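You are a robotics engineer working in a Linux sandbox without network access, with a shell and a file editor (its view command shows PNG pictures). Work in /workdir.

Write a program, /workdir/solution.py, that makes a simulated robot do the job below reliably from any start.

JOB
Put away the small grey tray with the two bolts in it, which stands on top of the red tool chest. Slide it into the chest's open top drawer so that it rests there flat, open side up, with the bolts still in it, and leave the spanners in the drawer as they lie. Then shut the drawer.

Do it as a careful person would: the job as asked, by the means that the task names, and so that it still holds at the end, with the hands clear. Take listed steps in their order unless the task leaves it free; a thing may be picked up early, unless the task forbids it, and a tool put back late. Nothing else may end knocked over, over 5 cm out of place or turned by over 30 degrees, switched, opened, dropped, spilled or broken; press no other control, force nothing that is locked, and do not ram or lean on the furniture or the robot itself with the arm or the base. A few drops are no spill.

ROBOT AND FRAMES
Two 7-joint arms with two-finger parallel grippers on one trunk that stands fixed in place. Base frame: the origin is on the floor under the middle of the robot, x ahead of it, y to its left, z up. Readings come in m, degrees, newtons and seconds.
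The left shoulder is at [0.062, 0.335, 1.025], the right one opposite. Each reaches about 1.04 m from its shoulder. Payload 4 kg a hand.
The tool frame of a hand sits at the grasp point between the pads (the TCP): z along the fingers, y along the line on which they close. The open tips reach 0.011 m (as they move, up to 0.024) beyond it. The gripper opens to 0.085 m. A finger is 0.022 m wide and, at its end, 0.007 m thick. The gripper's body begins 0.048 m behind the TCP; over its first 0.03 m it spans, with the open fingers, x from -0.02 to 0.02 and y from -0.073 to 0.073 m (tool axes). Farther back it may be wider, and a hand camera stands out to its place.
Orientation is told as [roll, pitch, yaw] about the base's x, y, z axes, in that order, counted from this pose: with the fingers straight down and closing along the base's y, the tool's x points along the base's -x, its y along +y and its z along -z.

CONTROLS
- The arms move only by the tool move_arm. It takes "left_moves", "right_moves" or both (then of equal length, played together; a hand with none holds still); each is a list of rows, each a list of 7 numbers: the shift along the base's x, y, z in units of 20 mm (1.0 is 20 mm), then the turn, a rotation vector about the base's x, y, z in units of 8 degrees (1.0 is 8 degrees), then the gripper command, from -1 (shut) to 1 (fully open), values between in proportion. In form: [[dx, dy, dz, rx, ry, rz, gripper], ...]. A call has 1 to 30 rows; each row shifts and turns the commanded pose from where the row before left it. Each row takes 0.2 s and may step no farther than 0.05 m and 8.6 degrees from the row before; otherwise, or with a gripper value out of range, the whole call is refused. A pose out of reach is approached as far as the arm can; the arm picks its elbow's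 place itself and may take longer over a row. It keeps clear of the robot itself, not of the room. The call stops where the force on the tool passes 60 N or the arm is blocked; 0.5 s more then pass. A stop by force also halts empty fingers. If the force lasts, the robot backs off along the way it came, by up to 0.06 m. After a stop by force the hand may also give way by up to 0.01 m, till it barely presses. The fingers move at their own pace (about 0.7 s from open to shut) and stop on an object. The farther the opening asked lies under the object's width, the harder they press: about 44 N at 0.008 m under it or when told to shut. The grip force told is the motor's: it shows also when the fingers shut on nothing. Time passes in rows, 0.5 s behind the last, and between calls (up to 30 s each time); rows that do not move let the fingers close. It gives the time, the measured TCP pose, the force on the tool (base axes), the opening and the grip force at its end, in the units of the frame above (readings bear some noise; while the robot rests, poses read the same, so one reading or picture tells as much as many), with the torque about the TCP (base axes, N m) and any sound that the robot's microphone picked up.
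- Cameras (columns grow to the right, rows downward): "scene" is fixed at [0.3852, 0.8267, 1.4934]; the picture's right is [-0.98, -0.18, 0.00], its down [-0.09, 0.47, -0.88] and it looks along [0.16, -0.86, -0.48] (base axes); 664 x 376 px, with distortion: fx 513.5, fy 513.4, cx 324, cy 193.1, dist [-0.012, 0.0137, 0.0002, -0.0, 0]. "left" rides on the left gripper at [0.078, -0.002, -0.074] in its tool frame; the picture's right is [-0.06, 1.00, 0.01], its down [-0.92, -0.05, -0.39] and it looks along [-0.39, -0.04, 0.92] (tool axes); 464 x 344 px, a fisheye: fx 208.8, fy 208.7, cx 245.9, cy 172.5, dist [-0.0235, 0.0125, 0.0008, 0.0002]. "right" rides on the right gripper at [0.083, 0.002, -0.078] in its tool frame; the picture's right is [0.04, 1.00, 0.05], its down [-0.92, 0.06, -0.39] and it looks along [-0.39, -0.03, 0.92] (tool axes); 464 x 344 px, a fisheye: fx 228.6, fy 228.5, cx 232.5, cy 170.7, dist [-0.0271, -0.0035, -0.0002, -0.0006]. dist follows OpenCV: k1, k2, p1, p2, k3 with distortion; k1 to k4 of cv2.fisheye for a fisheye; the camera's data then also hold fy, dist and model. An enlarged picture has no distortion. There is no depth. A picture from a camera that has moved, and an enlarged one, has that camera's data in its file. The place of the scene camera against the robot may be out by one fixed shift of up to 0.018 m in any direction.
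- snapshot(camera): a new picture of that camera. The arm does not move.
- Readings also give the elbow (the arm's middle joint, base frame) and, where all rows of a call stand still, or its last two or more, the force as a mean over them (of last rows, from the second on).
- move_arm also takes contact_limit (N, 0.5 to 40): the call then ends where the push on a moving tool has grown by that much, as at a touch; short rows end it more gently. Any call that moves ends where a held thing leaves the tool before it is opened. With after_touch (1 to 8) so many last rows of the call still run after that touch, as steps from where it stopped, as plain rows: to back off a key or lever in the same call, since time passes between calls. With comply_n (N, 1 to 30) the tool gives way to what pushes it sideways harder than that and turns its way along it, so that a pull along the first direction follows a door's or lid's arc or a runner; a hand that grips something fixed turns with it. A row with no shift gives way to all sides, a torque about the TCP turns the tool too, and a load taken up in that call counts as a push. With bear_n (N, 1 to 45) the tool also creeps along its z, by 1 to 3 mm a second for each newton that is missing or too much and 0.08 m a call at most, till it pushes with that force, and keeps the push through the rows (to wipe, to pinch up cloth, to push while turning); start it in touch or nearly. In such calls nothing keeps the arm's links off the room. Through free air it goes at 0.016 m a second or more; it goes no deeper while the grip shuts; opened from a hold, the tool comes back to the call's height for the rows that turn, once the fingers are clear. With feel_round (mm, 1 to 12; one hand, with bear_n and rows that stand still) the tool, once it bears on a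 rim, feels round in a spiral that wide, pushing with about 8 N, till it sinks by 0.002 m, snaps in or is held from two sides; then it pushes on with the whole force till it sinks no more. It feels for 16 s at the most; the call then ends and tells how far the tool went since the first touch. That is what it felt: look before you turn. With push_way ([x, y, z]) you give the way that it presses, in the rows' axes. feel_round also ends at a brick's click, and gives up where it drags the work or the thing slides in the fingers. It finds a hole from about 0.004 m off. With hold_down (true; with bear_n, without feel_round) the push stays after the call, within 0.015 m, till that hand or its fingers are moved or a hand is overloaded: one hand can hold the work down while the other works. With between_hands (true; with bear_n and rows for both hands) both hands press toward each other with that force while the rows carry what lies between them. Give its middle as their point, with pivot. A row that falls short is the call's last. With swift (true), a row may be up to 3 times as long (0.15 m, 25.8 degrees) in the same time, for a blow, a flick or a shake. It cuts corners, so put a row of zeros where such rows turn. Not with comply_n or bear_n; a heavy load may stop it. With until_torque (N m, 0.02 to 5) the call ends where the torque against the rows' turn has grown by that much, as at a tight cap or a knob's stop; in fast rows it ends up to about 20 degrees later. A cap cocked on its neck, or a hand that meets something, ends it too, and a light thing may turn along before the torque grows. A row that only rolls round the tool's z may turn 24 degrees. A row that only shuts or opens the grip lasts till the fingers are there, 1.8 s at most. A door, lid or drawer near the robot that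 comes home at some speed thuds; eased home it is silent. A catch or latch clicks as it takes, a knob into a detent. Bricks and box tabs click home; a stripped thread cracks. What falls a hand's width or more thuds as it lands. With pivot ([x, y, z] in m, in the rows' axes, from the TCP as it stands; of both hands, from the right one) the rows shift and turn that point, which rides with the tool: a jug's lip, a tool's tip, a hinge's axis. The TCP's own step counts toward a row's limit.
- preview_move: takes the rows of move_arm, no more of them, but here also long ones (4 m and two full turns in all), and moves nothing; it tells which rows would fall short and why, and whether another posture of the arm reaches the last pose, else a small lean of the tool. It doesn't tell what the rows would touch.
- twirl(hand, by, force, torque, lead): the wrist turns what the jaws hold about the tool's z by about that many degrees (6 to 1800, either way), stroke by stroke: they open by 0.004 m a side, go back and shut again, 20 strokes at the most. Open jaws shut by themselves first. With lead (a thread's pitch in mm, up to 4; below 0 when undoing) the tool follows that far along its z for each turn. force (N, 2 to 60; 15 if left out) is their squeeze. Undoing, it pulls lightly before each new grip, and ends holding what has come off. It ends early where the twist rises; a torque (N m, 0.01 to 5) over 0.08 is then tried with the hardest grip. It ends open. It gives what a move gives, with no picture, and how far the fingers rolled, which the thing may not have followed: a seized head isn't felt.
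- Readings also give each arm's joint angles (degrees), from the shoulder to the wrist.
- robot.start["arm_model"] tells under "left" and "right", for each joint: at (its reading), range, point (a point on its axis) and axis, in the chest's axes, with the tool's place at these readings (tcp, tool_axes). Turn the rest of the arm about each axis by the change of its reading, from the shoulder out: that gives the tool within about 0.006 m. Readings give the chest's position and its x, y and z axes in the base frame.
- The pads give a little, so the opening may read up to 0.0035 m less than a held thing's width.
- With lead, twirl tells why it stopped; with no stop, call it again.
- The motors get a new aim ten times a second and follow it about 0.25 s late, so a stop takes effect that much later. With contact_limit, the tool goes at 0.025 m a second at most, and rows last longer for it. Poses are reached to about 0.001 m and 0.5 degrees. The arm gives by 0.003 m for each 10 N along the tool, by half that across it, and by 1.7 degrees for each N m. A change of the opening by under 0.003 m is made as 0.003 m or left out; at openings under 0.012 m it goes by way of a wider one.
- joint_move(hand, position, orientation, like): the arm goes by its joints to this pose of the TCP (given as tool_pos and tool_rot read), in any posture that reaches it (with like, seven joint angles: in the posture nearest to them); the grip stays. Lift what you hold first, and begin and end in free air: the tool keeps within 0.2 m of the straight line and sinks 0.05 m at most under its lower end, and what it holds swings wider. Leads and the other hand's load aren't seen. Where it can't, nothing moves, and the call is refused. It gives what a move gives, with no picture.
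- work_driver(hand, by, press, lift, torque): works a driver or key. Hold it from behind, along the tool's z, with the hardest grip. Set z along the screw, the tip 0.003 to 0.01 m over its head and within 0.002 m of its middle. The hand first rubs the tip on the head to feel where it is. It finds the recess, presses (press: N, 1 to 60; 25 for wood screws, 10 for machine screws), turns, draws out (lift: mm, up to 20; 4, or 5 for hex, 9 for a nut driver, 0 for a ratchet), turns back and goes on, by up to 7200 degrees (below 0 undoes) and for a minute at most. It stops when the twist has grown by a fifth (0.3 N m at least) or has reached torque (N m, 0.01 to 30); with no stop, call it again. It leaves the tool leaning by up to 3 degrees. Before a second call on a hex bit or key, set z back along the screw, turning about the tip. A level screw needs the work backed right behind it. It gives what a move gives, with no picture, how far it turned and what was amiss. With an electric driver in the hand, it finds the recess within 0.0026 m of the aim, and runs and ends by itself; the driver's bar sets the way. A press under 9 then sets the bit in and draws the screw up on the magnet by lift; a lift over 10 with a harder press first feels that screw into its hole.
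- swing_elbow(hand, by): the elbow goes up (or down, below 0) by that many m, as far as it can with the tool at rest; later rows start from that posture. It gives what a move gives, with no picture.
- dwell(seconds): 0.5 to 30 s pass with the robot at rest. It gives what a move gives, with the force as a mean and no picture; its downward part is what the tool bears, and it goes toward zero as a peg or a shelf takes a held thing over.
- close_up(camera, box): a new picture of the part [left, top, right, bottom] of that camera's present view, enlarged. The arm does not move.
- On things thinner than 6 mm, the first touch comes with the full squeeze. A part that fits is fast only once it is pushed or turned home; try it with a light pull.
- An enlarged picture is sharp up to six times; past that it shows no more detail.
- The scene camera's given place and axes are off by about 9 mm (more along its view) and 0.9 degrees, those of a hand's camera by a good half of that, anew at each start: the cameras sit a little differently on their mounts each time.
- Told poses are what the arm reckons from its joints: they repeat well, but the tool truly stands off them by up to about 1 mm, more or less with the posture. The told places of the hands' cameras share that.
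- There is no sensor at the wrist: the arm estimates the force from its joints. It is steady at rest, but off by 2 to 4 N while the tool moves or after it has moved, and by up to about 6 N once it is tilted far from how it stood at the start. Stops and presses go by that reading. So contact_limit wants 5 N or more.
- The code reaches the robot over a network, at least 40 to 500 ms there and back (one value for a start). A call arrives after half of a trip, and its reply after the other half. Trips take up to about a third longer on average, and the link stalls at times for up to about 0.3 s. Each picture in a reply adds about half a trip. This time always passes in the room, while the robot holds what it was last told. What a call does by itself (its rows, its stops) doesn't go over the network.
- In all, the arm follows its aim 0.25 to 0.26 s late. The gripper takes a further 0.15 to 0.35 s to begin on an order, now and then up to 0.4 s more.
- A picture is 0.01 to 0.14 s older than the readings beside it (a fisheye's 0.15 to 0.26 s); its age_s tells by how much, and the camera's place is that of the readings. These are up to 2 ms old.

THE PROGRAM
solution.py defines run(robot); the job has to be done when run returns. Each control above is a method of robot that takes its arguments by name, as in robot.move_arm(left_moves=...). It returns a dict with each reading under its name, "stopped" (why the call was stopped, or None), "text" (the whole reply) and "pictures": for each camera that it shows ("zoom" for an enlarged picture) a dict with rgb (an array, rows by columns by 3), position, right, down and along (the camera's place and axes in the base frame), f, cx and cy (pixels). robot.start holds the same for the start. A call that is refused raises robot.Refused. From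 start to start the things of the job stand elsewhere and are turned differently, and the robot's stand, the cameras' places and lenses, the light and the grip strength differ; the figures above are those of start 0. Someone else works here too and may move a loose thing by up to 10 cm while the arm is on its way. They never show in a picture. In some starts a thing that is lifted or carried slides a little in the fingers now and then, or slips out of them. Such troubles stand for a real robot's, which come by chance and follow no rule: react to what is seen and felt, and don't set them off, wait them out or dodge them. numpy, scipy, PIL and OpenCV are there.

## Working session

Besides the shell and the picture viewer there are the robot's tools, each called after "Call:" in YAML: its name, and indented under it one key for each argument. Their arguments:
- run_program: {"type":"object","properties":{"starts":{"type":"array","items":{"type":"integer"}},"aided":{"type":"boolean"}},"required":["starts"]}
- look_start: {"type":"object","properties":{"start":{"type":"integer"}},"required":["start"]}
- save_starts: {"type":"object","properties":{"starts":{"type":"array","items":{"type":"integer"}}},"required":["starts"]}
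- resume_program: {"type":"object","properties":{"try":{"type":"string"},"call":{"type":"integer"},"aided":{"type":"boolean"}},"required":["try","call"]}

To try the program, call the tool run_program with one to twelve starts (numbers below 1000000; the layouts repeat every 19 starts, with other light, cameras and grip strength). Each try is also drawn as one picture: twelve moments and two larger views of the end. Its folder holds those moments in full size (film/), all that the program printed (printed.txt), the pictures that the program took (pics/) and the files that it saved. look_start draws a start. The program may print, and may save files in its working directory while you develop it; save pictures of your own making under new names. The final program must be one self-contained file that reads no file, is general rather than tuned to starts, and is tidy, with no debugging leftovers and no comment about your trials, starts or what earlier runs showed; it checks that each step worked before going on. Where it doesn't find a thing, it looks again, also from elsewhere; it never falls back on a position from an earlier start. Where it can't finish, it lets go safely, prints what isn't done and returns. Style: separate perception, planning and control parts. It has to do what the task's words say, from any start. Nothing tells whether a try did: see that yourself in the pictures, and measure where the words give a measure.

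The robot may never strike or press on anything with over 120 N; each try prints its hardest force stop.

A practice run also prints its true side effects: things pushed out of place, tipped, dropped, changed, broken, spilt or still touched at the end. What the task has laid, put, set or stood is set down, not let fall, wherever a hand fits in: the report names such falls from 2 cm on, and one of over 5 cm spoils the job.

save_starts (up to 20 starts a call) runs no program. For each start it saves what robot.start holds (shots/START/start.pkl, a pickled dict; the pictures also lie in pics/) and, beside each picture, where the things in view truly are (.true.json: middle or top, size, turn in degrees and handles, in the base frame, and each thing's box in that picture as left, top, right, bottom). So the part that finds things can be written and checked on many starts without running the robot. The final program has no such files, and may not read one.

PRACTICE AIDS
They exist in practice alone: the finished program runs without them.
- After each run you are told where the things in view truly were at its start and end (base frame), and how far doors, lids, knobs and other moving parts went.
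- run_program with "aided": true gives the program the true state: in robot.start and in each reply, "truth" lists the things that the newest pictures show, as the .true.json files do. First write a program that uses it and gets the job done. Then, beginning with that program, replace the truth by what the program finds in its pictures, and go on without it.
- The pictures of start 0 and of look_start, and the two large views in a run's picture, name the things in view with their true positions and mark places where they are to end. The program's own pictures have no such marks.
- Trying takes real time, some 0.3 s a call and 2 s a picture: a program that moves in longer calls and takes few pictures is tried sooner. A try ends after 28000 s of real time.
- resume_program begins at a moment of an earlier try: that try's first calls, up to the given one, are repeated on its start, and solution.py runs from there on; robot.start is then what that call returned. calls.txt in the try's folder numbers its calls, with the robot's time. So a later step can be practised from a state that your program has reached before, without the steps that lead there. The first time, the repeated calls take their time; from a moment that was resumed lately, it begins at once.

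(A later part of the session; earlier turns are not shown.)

```bash
cd /workdir && cat parts/50_plan.py parts/60_rig.py
```

```text
# ==================================================================================================
# Planning
# ==================================================================================================

SHOULDER = {hand: np.array([0.062, 0.335 * SIDE[hand], 1.025]) for hand in HANDS}
UPPER_ARM, FOREARM, WRIST_BACK = 0.42, 0.314, 0.31
WRIST_SPAN = (0.28, 0.72)       # least and greatest distance from shoulder to wrist
WRIST_BEND = 110
MAST_ROOM = 0.15                # the wrist keeps this far from the middle of the robot

# Spheres (x, y, z, radius) that cover fingers, gripper, camera and wrist in the tool's frame.
HAND_SPHERES = np.array(
    [(0, side * y, z, radius) for side in (-1, 1) for y, z, radius in
     [(0.011, 0.013, 0.011), (0.011, -0.005, 0.011), (0.018, -0.025, 0.017),
      (0.033, -0.048, 0.02), (0.047, -0.072, 0.021)]]
    + [(0, 0, z, 0.042) for z in np.arange(-0.105, -0.3, -0.03)]
    + [(0.056, y, -0.152, 0.026) for y in (-0.028, 0, 0.028)]
    + [(-0.046, 0, -0.102, 0.025), (0.083, 0, -0.097, 0.026), (0, 0, -WRIST_BACK, 0.06)])

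PINCH_OPENING = 0.02
TIP_GAP = 0.007                 # from the tray's foot up to the pinching fingertips
HOVER = 0.05                    # height over the pinch from which the hand takes a last look
TRAVEL_HEIGHT = 0.11            # of the empty hand over the chest's top
TALL_THING = 0.17               # height allowed for whatever else stands on the top
AMPLE_ROOM = 0.028
PUSH_LEAN = 30
PUSH_STANDOFF = 0.027           # from the TCP to the middle of the bar that the fingers push

# Where a pair of hand cameras stands: x, y of the left one and z in the chest's frame, how far
# they look ahead from straight down, and how far they may be turned from the chest's heading.
Station = namedtuple("Station", "x y z pitch slant")
Transfer = namedtuple("Transfer", "score hand pinch goal route")
Route = namedtuple("Route", "entry hover grasp free over release")
Push = namedtuple("Push", "score hand route")


def viewpoint(chest, hand, eye, station):
    """The tool pose that brings a hand's camera (`eye`, in the tool's frame) to a station."""
    place = chest.to_base([station.x, SIDE[hand] * station.y, station.z])
    slant = wrap(heading_of(place - SHOULDER[hand]) - chest.yaw)
    bracket = np.degrees(np.arctan2(-eye.axes[0, 2], eye.axes[2, 2]))
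    axes = leaning(chest.yaw + np.clip(slant, -station.slant, station.slant),
                   station.pitch + bracket)
    return within_span(hand, Pose(place - axes @ eye.position, axes))


def within_span(hand, pose):
    """The pose, shifted just so far that the arm is neither folded nor stretched out."""
    arm = pose.position - WRIST_BACK * pose.axes[:, 2] - SHOULDER[hand]
    span = np.linalg.norm(arm)
    return pose.shifted(arm * (np.clip(span, WRIST_SPAN[0] + 0.02, WRIST_SPAN[1] - 0.02) / span - 1))


def lookout(hand, heading):
    """A high pose near the shoulder from which the hand's camera looks out along a heading."""
    return Pose(SHOULDER[hand] + 0.38 * way(heading) + 0.2 * UP, leaning(heading, 35))


def parking(chest, hand):
    toward = heading_of(chest.to_base([chest.opening / 2, 0, 0]) - SHOULDER[hand])
    return lookout(hand, toward + 55 * SIDE[hand])


def reach_margin(hand, pose):
    """About how far the tool may stray from a pose before the arm meets one of its limits."""
    wrist = pose.position - WRIST_BACK * pose.axes[:, 2]
    arm = wrist - SHOULDER[hand]
    span = np.linalg.norm(arm, axis=-1, keepdims=True)
    outward = arm / span
    upward = UP - outward * outward[..., 2:]
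    upward /= np.linalg.norm(upward, axis=-1, keepdims=True)
    along = (UPPER_ARM ** 2 - FOREARM ** 2 + span ** 2) / (2 * span)
    elbow = outward * along + upward * np.sqrt(np.maximum(UPPER_ARM ** 2 - along ** 2, 0))
    bend = np.arccos(np.clip((arm - elbow) @ pose.axes[:, 2] / FOREARM, -1, 1))
    return np.min([span[..., 0] - WRIST_SPAN[0], WRIST_SPAN[1] - span[..., 0],
                   (np.radians(WRIST_BEND) - bend) * FOREARM,
                   np.linalg.norm(wrist[..., :2], axis=-1) - MAST_ROOM], axis=0)


def hand_centres(pose):
    return pose.position[..., None, :] + HAND_SPHERES[:, :3] @ pose.axes.T


def hand_room(chest, pose):
    """The least gap between the hand and the drawer's front, its sides or the chest's top."""
    centres = chest.to_own(hand_centres(pose))
    centres[..., 1] = abs(centres[..., 1])
    boxes = [((-BAR_OUT - BAR_HALF, -1, -1), (PANEL, chest.half, 0)),
             ((0, chest.inner, -1), (1, chest.half, 0)),
             ((chest.opening, -1, -1), (1, 1, chest.top))]
    gaps = np.min([box_distance(centres, *box) for box in boxes], axis=0)
    return (gaps - HAND_SPHERES[:, 3]).min(-1)


def room_among(things, pose):
    """The least gap between the hand and columns that stand on these base-frame points."""
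    offsets = hand_centres(pose)[:, None] - things
    offsets[..., 2] -= np.clip(offsets[..., 2], 0, TALL_THING)
    gaps = np.linalg.norm(offsets, axis=-1) - HAND_SPHERES[:, 3:]
    return gaps.min(initial=AMPLE_ROOM)


class Floor:
    """The drawer's floor in the open, with each spot's distance from walls and spanners."""

    CELL = 0.003

    def __init__(self, chest, taken):
        self.chest, self.taken = chest, taken
        self.points = lattice(np.arange(PANEL, chest.opening, self.CELL),
                              np.arange(-chest.inner, chest.inner, self.CELL),
                              TRAY_HEIGHT - chest.depth)
        free = np.pad(np.ones(np.subtract(self.points.shape[:2], 2), bool), 1)
        cells = np.round((chest.to_own(taken) - self.points[0, 0])[:, :2] / self.CELL).astype(int)
        free[tuple(np.minimum(cells, np.subtract(free.shape, 1)).T)] = False
        self.room = np.float32(ndimage.distance_transform_edt(free) * self.CELL)

    def berths(self, tray, yaw):
        """The roomiest places (base frame) for the tray's rim at a yaw, and the room at each."""
        ticks = np.arange(-30, 31) * self.CELL
        own = lattice(ticks, ticks) @ turned(yaw - self.chest.yaw)
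        footprint = np.all(abs(own) <= tray.outline[1] + TRAY_WALL, axis=-1)
        room = cv2.erode(self.room, np.uint8(footprint))[::2, ::2]
        good = room >= np.clip(room.max() - 0.008, 0.005, AMPLE_ROOM - 0.006)
        return self.chest.to_base(self.points[::2, ::2][good]), room[good]

    def bears(self, tray):
        """Whether the tray rests flat on bare floor."""
        height = self.chest.to_own(tray.origin)[2] + self.chest.depth - TRAY_HEIGHT
        under = np.all(abs(tray.to_own(self.taken)[:, :2]) < tray.outline[1, :2] - 0.004, axis=1)
        return tray.tilt < 4 and abs(height) < 0.008 and under.sum() < 10


def pinch_pose(tray, pinch):
    """The tool pose for a pinch: (wall, which way along it the fingers lean, how far)."""
    wall, sense, lean = pinch
    heading = 90 * (wall + sense)
    axes = leaning(heading, lean)
    drop = FINGER_HALF * axes[2, 0] - TIP_REACH * axes[2, 2]
    middle = (tray.outline[wall] + tray.outline[(wall + 1) % 4]) / 2
    position = (middle - way(heading) * np.sin(np.radians(lean)) * TIP_REACH / 2
                + UP * (TIP_GAP + drop - TRAY_HEIGHT))
    return tray.pose_to_base(Pose(position, axes))


def stands_on_top(chest, tray):
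    return tray.z > chest.z + chest.top


def way_out(chest, tray):
    """The shift that frees the tray: off the top by its front edge, or up from the drawer's floor."""
    x, _, z = chest.to_own(tray.origin)
    if not stands_on_top(chest, tray):
        return UP * (TRAY_HEIGHT + 0.03 - z)
    beyond = x + np.linalg.norm(tray.outline[0]) + 0.015 - chest.opening
    return -way(chest.yaw) * beyond


def transfer_route(chest, hand, pinch, tray, goal):
    """The tool poses that take the tray to its goal."""
    grasp, release = pinch_pose(tray, pinch), pinch_pose(goal, pinch)
    hover, free = grasp.shifted(UP * HOVER), grasp.shifted(way_out(chest, tray))
    entry = hover.shifted(UP * (chest.z + chest.top + TRAVEL_HEIGHT - hover.position[2]))
    if stands_on_top(chest, tray):
        entry = entry.shifted(way(chest.yaw) * -0.06)
    over = release.shifted(UP * (free.position - release.position))
    return Route(within_span(hand, entry), hover, grasp, free, over, release)


def plan_transfers(floor, tray, things, failed_walls):
    """Ways to pinch the tray and set it on the drawer's floor, the best first."""
    chest = floor.chest
    berths = {turn: floor.berths(tray, tray.yaw + turn) for turn in range(0, 180, 6)}
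    options = []
    for pinch in product(range(4), (-1, 1), range(15, 60, 5)):
        wall, sense, lean = pinch
        grasp = pinch_pose(tray, pinch)
        slant = wrap(tray.yaw + 90 * (wall + sense) - chest.yaw)
        margins = {hand: reach_margin(hand, grasp.shifted([[0], [HOVER]] * UP)).min()
                   for hand in HANDS}
        hands = [hand for hand in HANDS if margins[hand] > 0]
        if not hands or abs(slant) > 135 or hand_room(chest, grasp) < 0.004:
            continue
        merit = 0.5 * room_among(things, grasp) - 0.0002 * lean - 0.015 * failed_walls.count(wall)
        for turn in range(-132, 133, 6):
            places, room = berths[turn % 180]
            if abs(slant + turn) > 110 or not len(places):
                continue
            goal = Tray(0, 0, 0, tray.yaw + turn, tray.length, tray.width)
            release = pinch_pose(goal, pinch).shifted(places)
            gap = np.minimum(hand_room(chest, release), room)
            scores = (np.minimum(gap, AMPLE_ROOM) + 0.2 * room + merit - 0.00005 * abs(turn)
                      - 0.04 * np.linalg.norm(places - tray.origin, axis=1))
            over = release.shifted(UP * (chest.depth + chest.top))
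            for hand in hands:
                margin = np.minimum(reach_margin(hand, release), reach_margin(hand, over))
                total = scores + 0.2 * np.minimum(margin, min(margins[hand], 0.03))
                total[(margin < 0) | (gap < 0.005)] = -np.inf
                best = total.argmax()
                if np.isfinite(total[best]):
                    options.append((total[best], hand, pinch, goal.moved_to(places[best])))
    return [Transfer(score, hand, pinch, goal, transfer_route(chest, hand, pinch, tray, goal))
            for score, hand, pinch, goal in sorted(options, reverse=True)]


def plan_pushes(chest, near_hand):
    """Ways to push the handle bar with the fingers' sides till the drawer is home, the best first."""
    pushes = []
    for hand, y, lean in product(HANDS, np.arange(-0.2, 0.21, 0.02), range(10, PUSH_LEAN + 1, 5)):
        touch = chest.to_base([-BAR_OUT - PUSH_STANDOFF, y, -BAR_DOWN])
        start = Pose(touch - way(chest.yaw) * 0.025, leaning(chest.yaw, lean))
        home = Pose(touch + way(chest.yaw) * chest.opening, leaning(chest.yaw, PUSH_LEAN))
        margin = min(reach_margin(hand, start), reach_margin(hand, home))
        score = min(margin, 0.05) - 0.1 * abs(y) + 0.0003 * lean + 0.02 * (hand == near_hand)
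        if margin > 0.005:
            pushes.append(Push(score, hand, (start.shifted(UP * 0.14), start, home)))
    return sorted(pushes, key=lambda push: -push.score)


# ==================================================================================================
# Control
# ==================================================================================================

ROW_SHIFT, ROW_TURN, MOST_ROWS = 0.02, 8.0, 30


class Rig:
    """The robot's arms, grippers and cameras, and their latest readings."""

    def __init__(self, robot):
        self.robot = robot
        self.reading = robot.start
        self.opening = {hand: FULL_OPENING for hand in HANDS}
        self.mounts = {camera: np.zeros(6) for camera in (*HANDS, "scene")}
        self.first_views = {camera: self._as_view(camera, robot.start) for camera in self.mounts}
        self.eye = {}
        for hand in HANDS:
            tool, view = self.pose(hand), self.first_views[hand]
            self.eye[hand] = Pose((view.place - tool.position) @ tool.axes, tool.axes.T @ view.axes)

    def pose(self, hand):
        turn = Rotation.from_euler("xyz", self.reading[f"{hand}_tool_rot"], degrees=True)
        return Pose(np.array(self.reading[f"{hand}_tool_pos"]), turn.as_matrix() @ FINGERS_DOWN)

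    def force(self, hand):
        return np.array(self.reading[f"{hand}_ft_force"])

    def holds_wall(self, hand):
        return self.opening[hand] == 0 and 0.001 < self.reading[f"{hand}_grip_width"] < 0.007

    def heard(self, sound):
        return any(sound in line for line in self.reading["text"].splitlines() if "heard" in line)

    def view(self, camera):
        return self._as_view(camera, self.robot.snapshot(camera=camera))

    def close_up(self, view, points):
        """An enlarged view of the part of a camera's present view that holds these points."""
        pixels = np.clip(view.project(points), 0, view.clear.shape[::-1]).astype(int)
        box = [*pixels.min(0).tolist(), *pixels.max(0).tolist()]
        reply = self.robot.close_up(camera=view.camera, box=box)
        return View(view.camera, reply["pictures"]["zoom"], self.mounts)

    def _as_view(self, camera, reply):
        fingers = (self.pose(camera), self.reading[f"{camera}_grip_width"]) if camera in HANDS else ()
        return View(camera, reply["pictures"][camera], self.mounts, *fingers)

    def _step(self, start, end, pivot=(0, 0, 0)):
        """The shift and turn from one pose to another, in the units of a row."""
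        turn = start.turn_to(end)
        shift = end.position - start.position + turn.apply(pivot) - pivot
        return np.r_[shift / ROW_SHIFT, turn.as_rotvec(degrees=True) / ROW_TURN]

    def _row(self, hand, step):
        return [*map(float, step), 2 * self.opening[hand] / FULL_OPENING - 1]

    def _play(self, steps, **options):
        """Run rows for one hand or both; returns why they were stopped, or None."""
        count = len(next(iter(steps.values())))
        for first in range(0, count, MOST_ROWS):
            moves = {f"{hand}_moves": [self._row(hand, step) for step in rows[first:first + MOST_ROWS]]
                     for hand, rows in steps.items()}
            self.reading = self.robot.move_arm(**moves, **options)
            if self.reading["stopped"]:
                break
        return self.reading["stopped"]

    def grip(self, opening, *hands):
        self.opening.update(dict.fromkeys(hands, opening))
        self._play({hand: np.zeros((3, 6)) for hand in hands})

    def travel(self, targets, stride=0.04, pivot=None):
        """Ease one hand or both to their poses through free air, and check that they arrive.

        With `pivot`, that point (from the TCP) goes straight instead of the TCP.
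        """
        options = {} if pivot is None else {"pivot": [float(part) for part in pivot]}
        whole = {hand: self._step(self.pose(hand), pose, **options) for hand, pose in targets.items()}
        lengths = [(np.linalg.norm(step[:3]) * ROW_SHIFT / stride, np.linalg.norm(step[3:]))
                   for step in whole.values()]
        time = np.linspace(0, 1, int(1.5 * np.max(lengths)) + 2)
        shares = np.append(np.diff(time ** 2 * (3 - 2 * time)), 0)
        stopped = self._play({hand: np.outer(shares, step) for hand, step in whole.items()}, **options)
        if stopped:
            raise Setback(f"a move was stopped: {stopped}")
        for hand, pose in targets.items():
            if not self.pose(hand).near(pose, 0.008, 4):
                raise Setback(f"the {hand} hand fell short of a pose")

    def swing(self, hand, pose):
        """Go to a pose by the joints, into a posture with the elbow up and the wrist unwound."""
        arm = pose.position - WRIST_BACK * pose.axes[:, 2] - SHOULDER[hand]
        posture = [float(-SIDE[hand] * heading_of(arm)), 0, 0, 105, 0, 50, 0]
        angles = Rotation.from_matrix(pose.axes @ FINGERS_DOWN).as_euler("xyz", degrees=True)
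        self.reading = self.robot.joint_move(hand=hand, position=pose.position.tolist(),
                                             orientation=angles.tolist(), like=posture)

    def feel(self, hand, pose, stride, limit):
        """Go steadily toward a pose till the push has grown by `limit`; whether that stopped it."""
        step = self._step(self.pose(hand), pose)
        count = int(max(np.linalg.norm(step[:3]) * ROW_SHIFT / stride, np.linalg.norm(step[3:]))) + 1
        return bool(self._play({hand: [step / count] * count}, contact_limit=limit))

    def can_follow(self, hand, poses):
        """Whether the arm could go through these poses."""
        steps = [self._step(*pair) for pair in zip([self.pose(hand), *poses], poses)]
        reply = self.robot.preview_move(**{f"{hand}_moves": [self._row(hand, step) for step in steps]})
        trace("preview", reply["text"])
        return "every row is in reach" in reply["text"]
```

```bash
cd /workdir && cat parts/70_job.py
```

```text
# ==================================================================================================
# The job
# ==================================================================================================

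ATTEMPTS = 6
SEARCH_HEADINGS = (0, 45, -45, 0)
FRONT_STATIONS = (Station(-0.03, 0.16, 0.37, 10, 20), Station(-0.06, 0.19, 0.42, 14, 20),
                  Station(0.02, 0.15, 0.40, 5, 20), Station(-0.03, 0.21, 0.45, 10, 20))


class Job:
    def __init__(self, robot):
        self.robot = robot
        self.rig = Rig(robot)
        self.chest = self.floor = self.things = None
        self.views = []
        self.outlines = []
        self.hand = HANDS[0]
        self.trail = []
        self.failed_walls = []
        self.undone = ["the tray does not rest in the drawer", "the drawer is not shut"]

    # ----- Looking round -----

    def viewpoints(self, chest, station):
        return {hand: viewpoint(chest, hand, self.rig.eye[hand], station) for hand in HANDS}

    def look_from(self, station):
        self.rig.travel(self.viewpoints(self.chest, station))
        return [self.rig.view(hand) for hand in HANDS]

    def top_station(self):
        return Station(self.chest.opening - 0.15, 0.15, self.chest.top + 0.26, 22, 35)

    def swing_hands(self, targets):
        """Swing both hands round, first the one whose target lies farther from the other hand."""
        def crowding(hand):
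            other = self.rig.pose(other_hand(hand))
            return -np.linalg.norm(targets[hand].position - other.position)

        for hand in sorted(HANDS, key=crowding):
            try:
                self.rig.swing(hand, targets[hand])
            except self.robot.Refused:
                self.rig.travel({hand: targets[hand]})

    def find_drawer(self):
        rig = self.rig
        guess = rough_chest(rig.first_views.values())
        self.views = [rig.first_views[hand] for hand in HANDS]
        for heading, station in zip(SEARCH_HEADINGS, FRONT_STATIONS):
            self.swing_hands(self.viewpoints(guess, station) if guess else
                             {hand: lookout(hand, heading) for hand in HANDS})
            rig.grip(0, *HANDS)
            fresh = [rig.view(hand) for hand in HANDS]
            self.views += fresh
            self.chest = find_chest(fresh, self.views)
            trace("chest", self.chest)
            if self.chest:
                return
            guess = rough_chest([*fresh, rig.view("scene")])
        raise Setback("the open drawer was not found")

    def feel_height(self):
        """Touch the top edge of the drawer's front, which the cameras place least well in height."""
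        rig, chest = self.rig, self.chest
        touches = {hand: Pose(chest.to_base([PANEL / 2, 0.17 * SIDE[hand], TIP_REACH]),
                              leaning(heading_of(rig.pose(hand).axes[:, 0]), 0)) for hand in HANDS}
        hand = max(HANDS, key=lambda hand: reach_margin(hand, touches[hand]))
        start, touch = rig.pose(hand), touches[hand]
        above = touch.shifted(UP * 0.03)
        rig.travel({hand: above}, stride=0.03)
        for _ in range(3):
            touched = rig.feel(hand, touch.shifted(UP * -0.018), 0.002, 6)
            error = rig.pose(hand).position[2] - touch.position[2]
            trace("touch", error, rig.force(hand))
            if not touched or error < 0.018:
                break
        rig.travel({hand: above})
        rig.travel({hand: start})
        if not touched or error >= 0.018:
            raise Setback("the drawer's front was not felt where it was seen")
        self.chest = refit_chest(chest._replace(z=chest.z + error), self.views, height_felt=True)

    def measure_opening(self):
        for station in (None, *FRONT_STATIONS[1:]):
            if station:
                self.views += self.look_from(station._replace(pitch=25))
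            opening = find_opening(self.chest, self.views[-2:])
            if opening:
                self.chest = self.chest._replace(opening=opening)
                self.views += self.look_from(self.top_station())
                self.chest = refit_chest(self.chest, self.views, height_felt=True)
                trace("chest", self.chest)
                return
        raise Setback("the edge of the chest's top was not found")

    def map_surroundings(self, tray, views):
        """Note what else stands on the top and lies in the drawer."""
        views = [view.without(tray.corners(0.008)) for view in views]
        self.things = things_on_top(self.chest, views[-2:])
        self.outlines.append(things_in_drawer(self.chest, views))
        self.floor = Floor(self.chest, np.vstack(self.outlines))
        trace("maps", self.things, self.floor.taken)

    def search_tray(self, views=(), last_seen=None):
        """Find the tray on the top or, once it has been handled, in the drawer."""
        chest, over_top = self.chest, self.top_station()
        guess = (last_seen or Tray(0, 0, 0, 0))._replace(roll=0.0, pitch=0.0)
        on_top = guess.moved_to(chest.to_base([chest.opening + 0.08, 0, chest.top + TRAY_HEIGHT]))
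        in_drawer = guess.moved_to(chest.to_base([chest.opening / 2, 0, TRAY_HEIGHT - chest.depth]))
        for station in (over_top, Station(0.04, 0.15, 0.28, 8, 30),
                        over_top._replace(x=over_top.x + 0.05, y=0.21, z=0.38, pitch=28)):
            views = views or self.look_from(station)
            tray = find_tray(views[-2:], on_top, chest.half + 0.03, level=True)
            if last_seen and not tray:
                tray = find_tray(views[-2:], in_drawer, chest.inner, level=False)
            trace("tray", tray)
            if tray:
                self.map_surroundings(tray, views)
                return tray
            views = ()
        raise Setback("the tray was not found open side up")

    # ----- The tray -----

    def take_turn(self, hand):
        """Park the other hand and bring this one to its place over the drawer."""
        self.hand = hand
        self.rig.travel({hand: self.viewpoints(self.chest, self.top_station())[hand],
                         other_hand(hand): parking(self.chest, other_hand(hand))})

    def rise(self):
        pose = self.rig.pose(self.hand)
        lift = self.chest.z + self.chest.top + TRAVEL_HEIGHT - pose.position[2]
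        if lift > 0.005:
            self.rig.travel({self.hand: within_span(self.hand, pose.shifted(UP * lift))}, 0.03)

    def sight(self, expected, radius, level):
        """The tray as the working hand sees it near where it is expected."""
        tray = find_tray([self.rig.view(self.hand)], expected, radius, level)
        trace("sight", tray, expected, self.rig.mounts[self.hand])
        if not tray:
            raise Setback("the tray is not where it was expected")
        return tray

    def choose(self, plans, purpose):
        """A good plan that the arm can really follow, with its hand made ready.

        Plans of neighbouring rank differ little, so only every tenth is tried.
        """
        ready = None
        for plan in plans[:120:10]:
            if plan.hand != ready:
                self.take_turn(plan.hand)
                ready = plan.hand
            if self.rig.can_follow(plan.hand, plan.route):
                return plan
        raise Setback(f"no hand can {purpose}")

    def approach(self, tray):
        """Hover over the best wall to pinch, following the tray if it has been moved meanwhile."""
        rig, chest = self.rig, self.chest
        transfer = None
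        for _ in range(ATTEMPTS):
            transfers = plan_transfers(self.floor, tray, self.things, self.failed_walls)
            alike = [each for each in transfers if transfer and each.hand == transfer.hand
                     and each.pinch == transfer.pinch and each.score > transfers[0].score - 0.005]
            if alike and rig.pose(self.hand).near(alike[0].route.hover, 0.01, 5):
                trace("plan", alike[0][:4])
                return tray, alike[0]
            self.rise()
            transfer = self.choose(transfers, "take the tray to a bare part of the drawer")
            trace("plan", transfer[:4])
            rig.opening[self.hand] = PINCH_OPENING
            rig.travel({self.hand: transfer.route.entry})
            rig.travel({self.hand: transfer.route.hover}, stride=0.02)
            tray = self.sight(tray, 0.11, level=stands_on_top(chest, tray))
        raise Setback("the tray does not stay in one place")

    def pinch(self, tray, transfer):
        """Straddle the wall and shut the fingers on it; returns the tray as it then stands."""
        rig, hand, route = self.rig, self.hand, transfer.route
        rig.travel({hand: route.hover})
        rig.feel(hand, route.grasp, 0.004, 7)
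        straddles = rig.pose(hand).near(route.grasp, 0.005, 3)
        if straddles:
            rig.grip(0, hand)
        if not rig.holds_wall(hand):
            self.failed_walls.append(transfer.pinch[0])
            raise Setback("the fingers did not get hold of the tray's wall")
        held = self.sight(tray, 0.03, level=stands_on_top(self.chest, tray))
        if not pinch_pose(held, transfer.pinch).near(route.grasp, 0.012, 8):
            raise Setback("the fingers hold the wall far from its middle")
        return held

    def check_hold(self):
        if not self.rig.holds_wall(self.hand):
            raise Setback("the tray has left the fingers")

    def review_hold(self, expected):
        """The tool's pose in the frame of the carried tray, which may have slid in the fingers."""
        self.check_hold()
        held = self.sight(expected, 0.03, level=False)
        trace("slid", np.linalg.norm(held.origin - expected.origin), held.tilt)
        return held.pose_to_own(self.rig.pose(self.hand))

    def carry(self, tray, goal):
        """Slide the tray free and bring it just over its place; returns the pose that lands it."""
        rig, hand = self.rig, self.hand
        grasp, shift = rig.pose(hand), way_out(self.chest, tray)
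        self.trail = [grasp]
        if rig.feel(hand, grasp.shifted(shift), 0.005, 15):
            raise Setback(f"the tray did not come free: {rig.reading['stopped']}")
        self.trail.append(rig.pose(hand))
        over, low = goal._replace(z=tray.z + shift[2]), goal._replace(z=goal.z + 0.02)
        rig.travel({hand: over.pose_to_base(tray.pose_to_own(grasp))}, stride=0.02,
                   pivot=tray.origin - grasp.position)
        self.trail.append(rig.pose(hand))
        hold = self.review_hold(over)
        if not rig.pose(hand).near(over.pose_to_base(hold), 0.005, 3):
            rig.travel({hand: over.pose_to_base(hold)}, stride=0.01)
        rig.travel({hand: low.pose_to_base(hold)}, stride=0.016)
        return goal.pose_to_base(self.review_hold(low))

    def set_down(self, release):
        """Lower the tray till the floor bears it, and let go."""
        rig, hand = self.rig, self.hand
        if not rig.pose(hand).near(release, 1.0, 3):
            rig.travel({hand: release.shifted(UP * 0.02)}, stride=0.01)
        for _ in range(2):
            landed = rig.feel(hand, release.shifted(UP * -0.012), 0.002, 6)
            self.check_hold()
            height = rig.pose(hand).position[2] - release.position[2]
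            trace("landed", landed, rig.pose(hand).position - release.position, rig.force(hand))
            if height < 0.006:
                break
        if not landed:
            raise Setback("the drawer's floor was not felt")
        self.trail = []
        self.let_go()

    def let_go(self):
        """Open the working hand and lift it off; a tray still in the air is taken back first."""
        rig, hand = self.rig, self.hand
        trail, self.trail = self.trail, []
        if trail and rig.holds_wall(hand):
            for pose in reversed(trail):
                rig.feel(hand, pose.shifted(UP * 0.015), 0.005, 20)
            rig.feel(hand, trail[0].shifted(UP * -0.005), 0.002, 6)
        rig.grip(PINCH_OPENING, hand)
        rig.feel(hand, rig.pose(hand).shifted(UP * HOVER), 0.005, 20)

    def stow_tray(self):
        tray = self.search_tray(self.views[-4:])
        for _ in range(ATTEMPTS):
            try:
                tray, transfer = self.approach(tray)
                self.set_down(self.carry(self.pinch(tray, transfer), transfer.goal))
                tray = self.sight(transfer.goal, 0.04, level=False)
                self.rise()
            except Setback as setback:
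                print(f"Looking again, since {setback}.")
                self.let_go()
                self.rise()
                tray = self.search_tray(last_seen=tray)
            if self.floor.bears(tray):
                return tray
        raise Setback("the tray could not be set down flat in the drawer")

    def bolts_show(self, tray):
        """Whether both bolts can be seen in the tray, from any of a few places above it."""
        rig, hand = self.rig, self.hand
        x, y, _ = self.chest.to_own(tray.origin)
        for back, aside in ((0.05, 0), (0.08, 0.04), (0.06, -0.04)):
            station = Station(x - back, y * SIDE[hand] + aside, 0.2, 3, 35)
            rig.travel({hand: viewpoint(self.chest, hand, rig.eye[hand], station),
                        other_hand(hand): parking(self.chest, other_hand(hand))})
            if count_bolts(tray, rig.close_up(rig.view(hand), tray.corners(0.003))) == BOLTS:
                return True
        return False

    # ----- The drawer -----

    def push_home(self, push):
        """Ease the drawer in, press it into its catch and back off; whether it then is shut."""
        rig, hand, inward = self.rig, self.hand, way(self.chest.yaw)
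        above, start, home = push.route
        rig.opening[hand] = 0
        rig.travel({hand: above})
        rig.travel({hand: start}, stride=0.02)
        rig.feel(hand, home.shifted(inward * -0.02), 0.01, 40)
        for limit in (20, 40):
            stopped = rig.feel(hand, home.shifted(inward * 0.02), 0.0015, limit)
            trace("pushed", stopped, (home.position - rig.pose(hand).position) @ inward, rig.heard("click"))
            if rig.heard("click"):
                break
        end = rig.pose(hand)
        rig.feel(hand, end.shifted(inward * -0.03), 0.005, 40)
        rig.travel({hand: within_span(hand, end.shifted(UP * 0.1 - inward * 0.14))})
        short = (home.position - end.position) @ inward
        return stopped and short < 0.005 and looks_shut(self.chest, rig.view(hand))

    def shut_drawer(self):
        for _ in range(3):
            if self.push_home(self.choose(plan_pushes(self.chest, self.hand), "push the drawer in")):
                return
            self.rise()
        raise Setback("the drawer does not stay home")

    # ----- The whole -----

    def give_up(self):
        """Set down whatever is held and get the hand clear, as far as that still works."""
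        if self.floor:
            with suppress(Setback, self.robot.Refused):
                self.let_go()
                self.rise()

    def run(self):
        undone = ["putting the tray in the drawer", "seeing both bolts in it", "shutting the drawer"]
        try:
            self.find_drawer()
            self.feel_height()
            self.measure_opening()
            tray = self.stow_tray()
            del undone[0]
            with suppress(Setback):
                if self.bolts_show(tray):
                    del undone[0]
            self.shut_drawer()
            del undone[-1]
        except (Setback, self.robot.Refused) as trouble:
            print(f"Stopped, since {trouble}.")
            self.give_up()
        print(f"Not done: {', '.join(undone)}." if undone else
              "The tray rests in the drawer with both bolts, and the drawer is shut.")


def run(robot):
    Job(robot).run()
```

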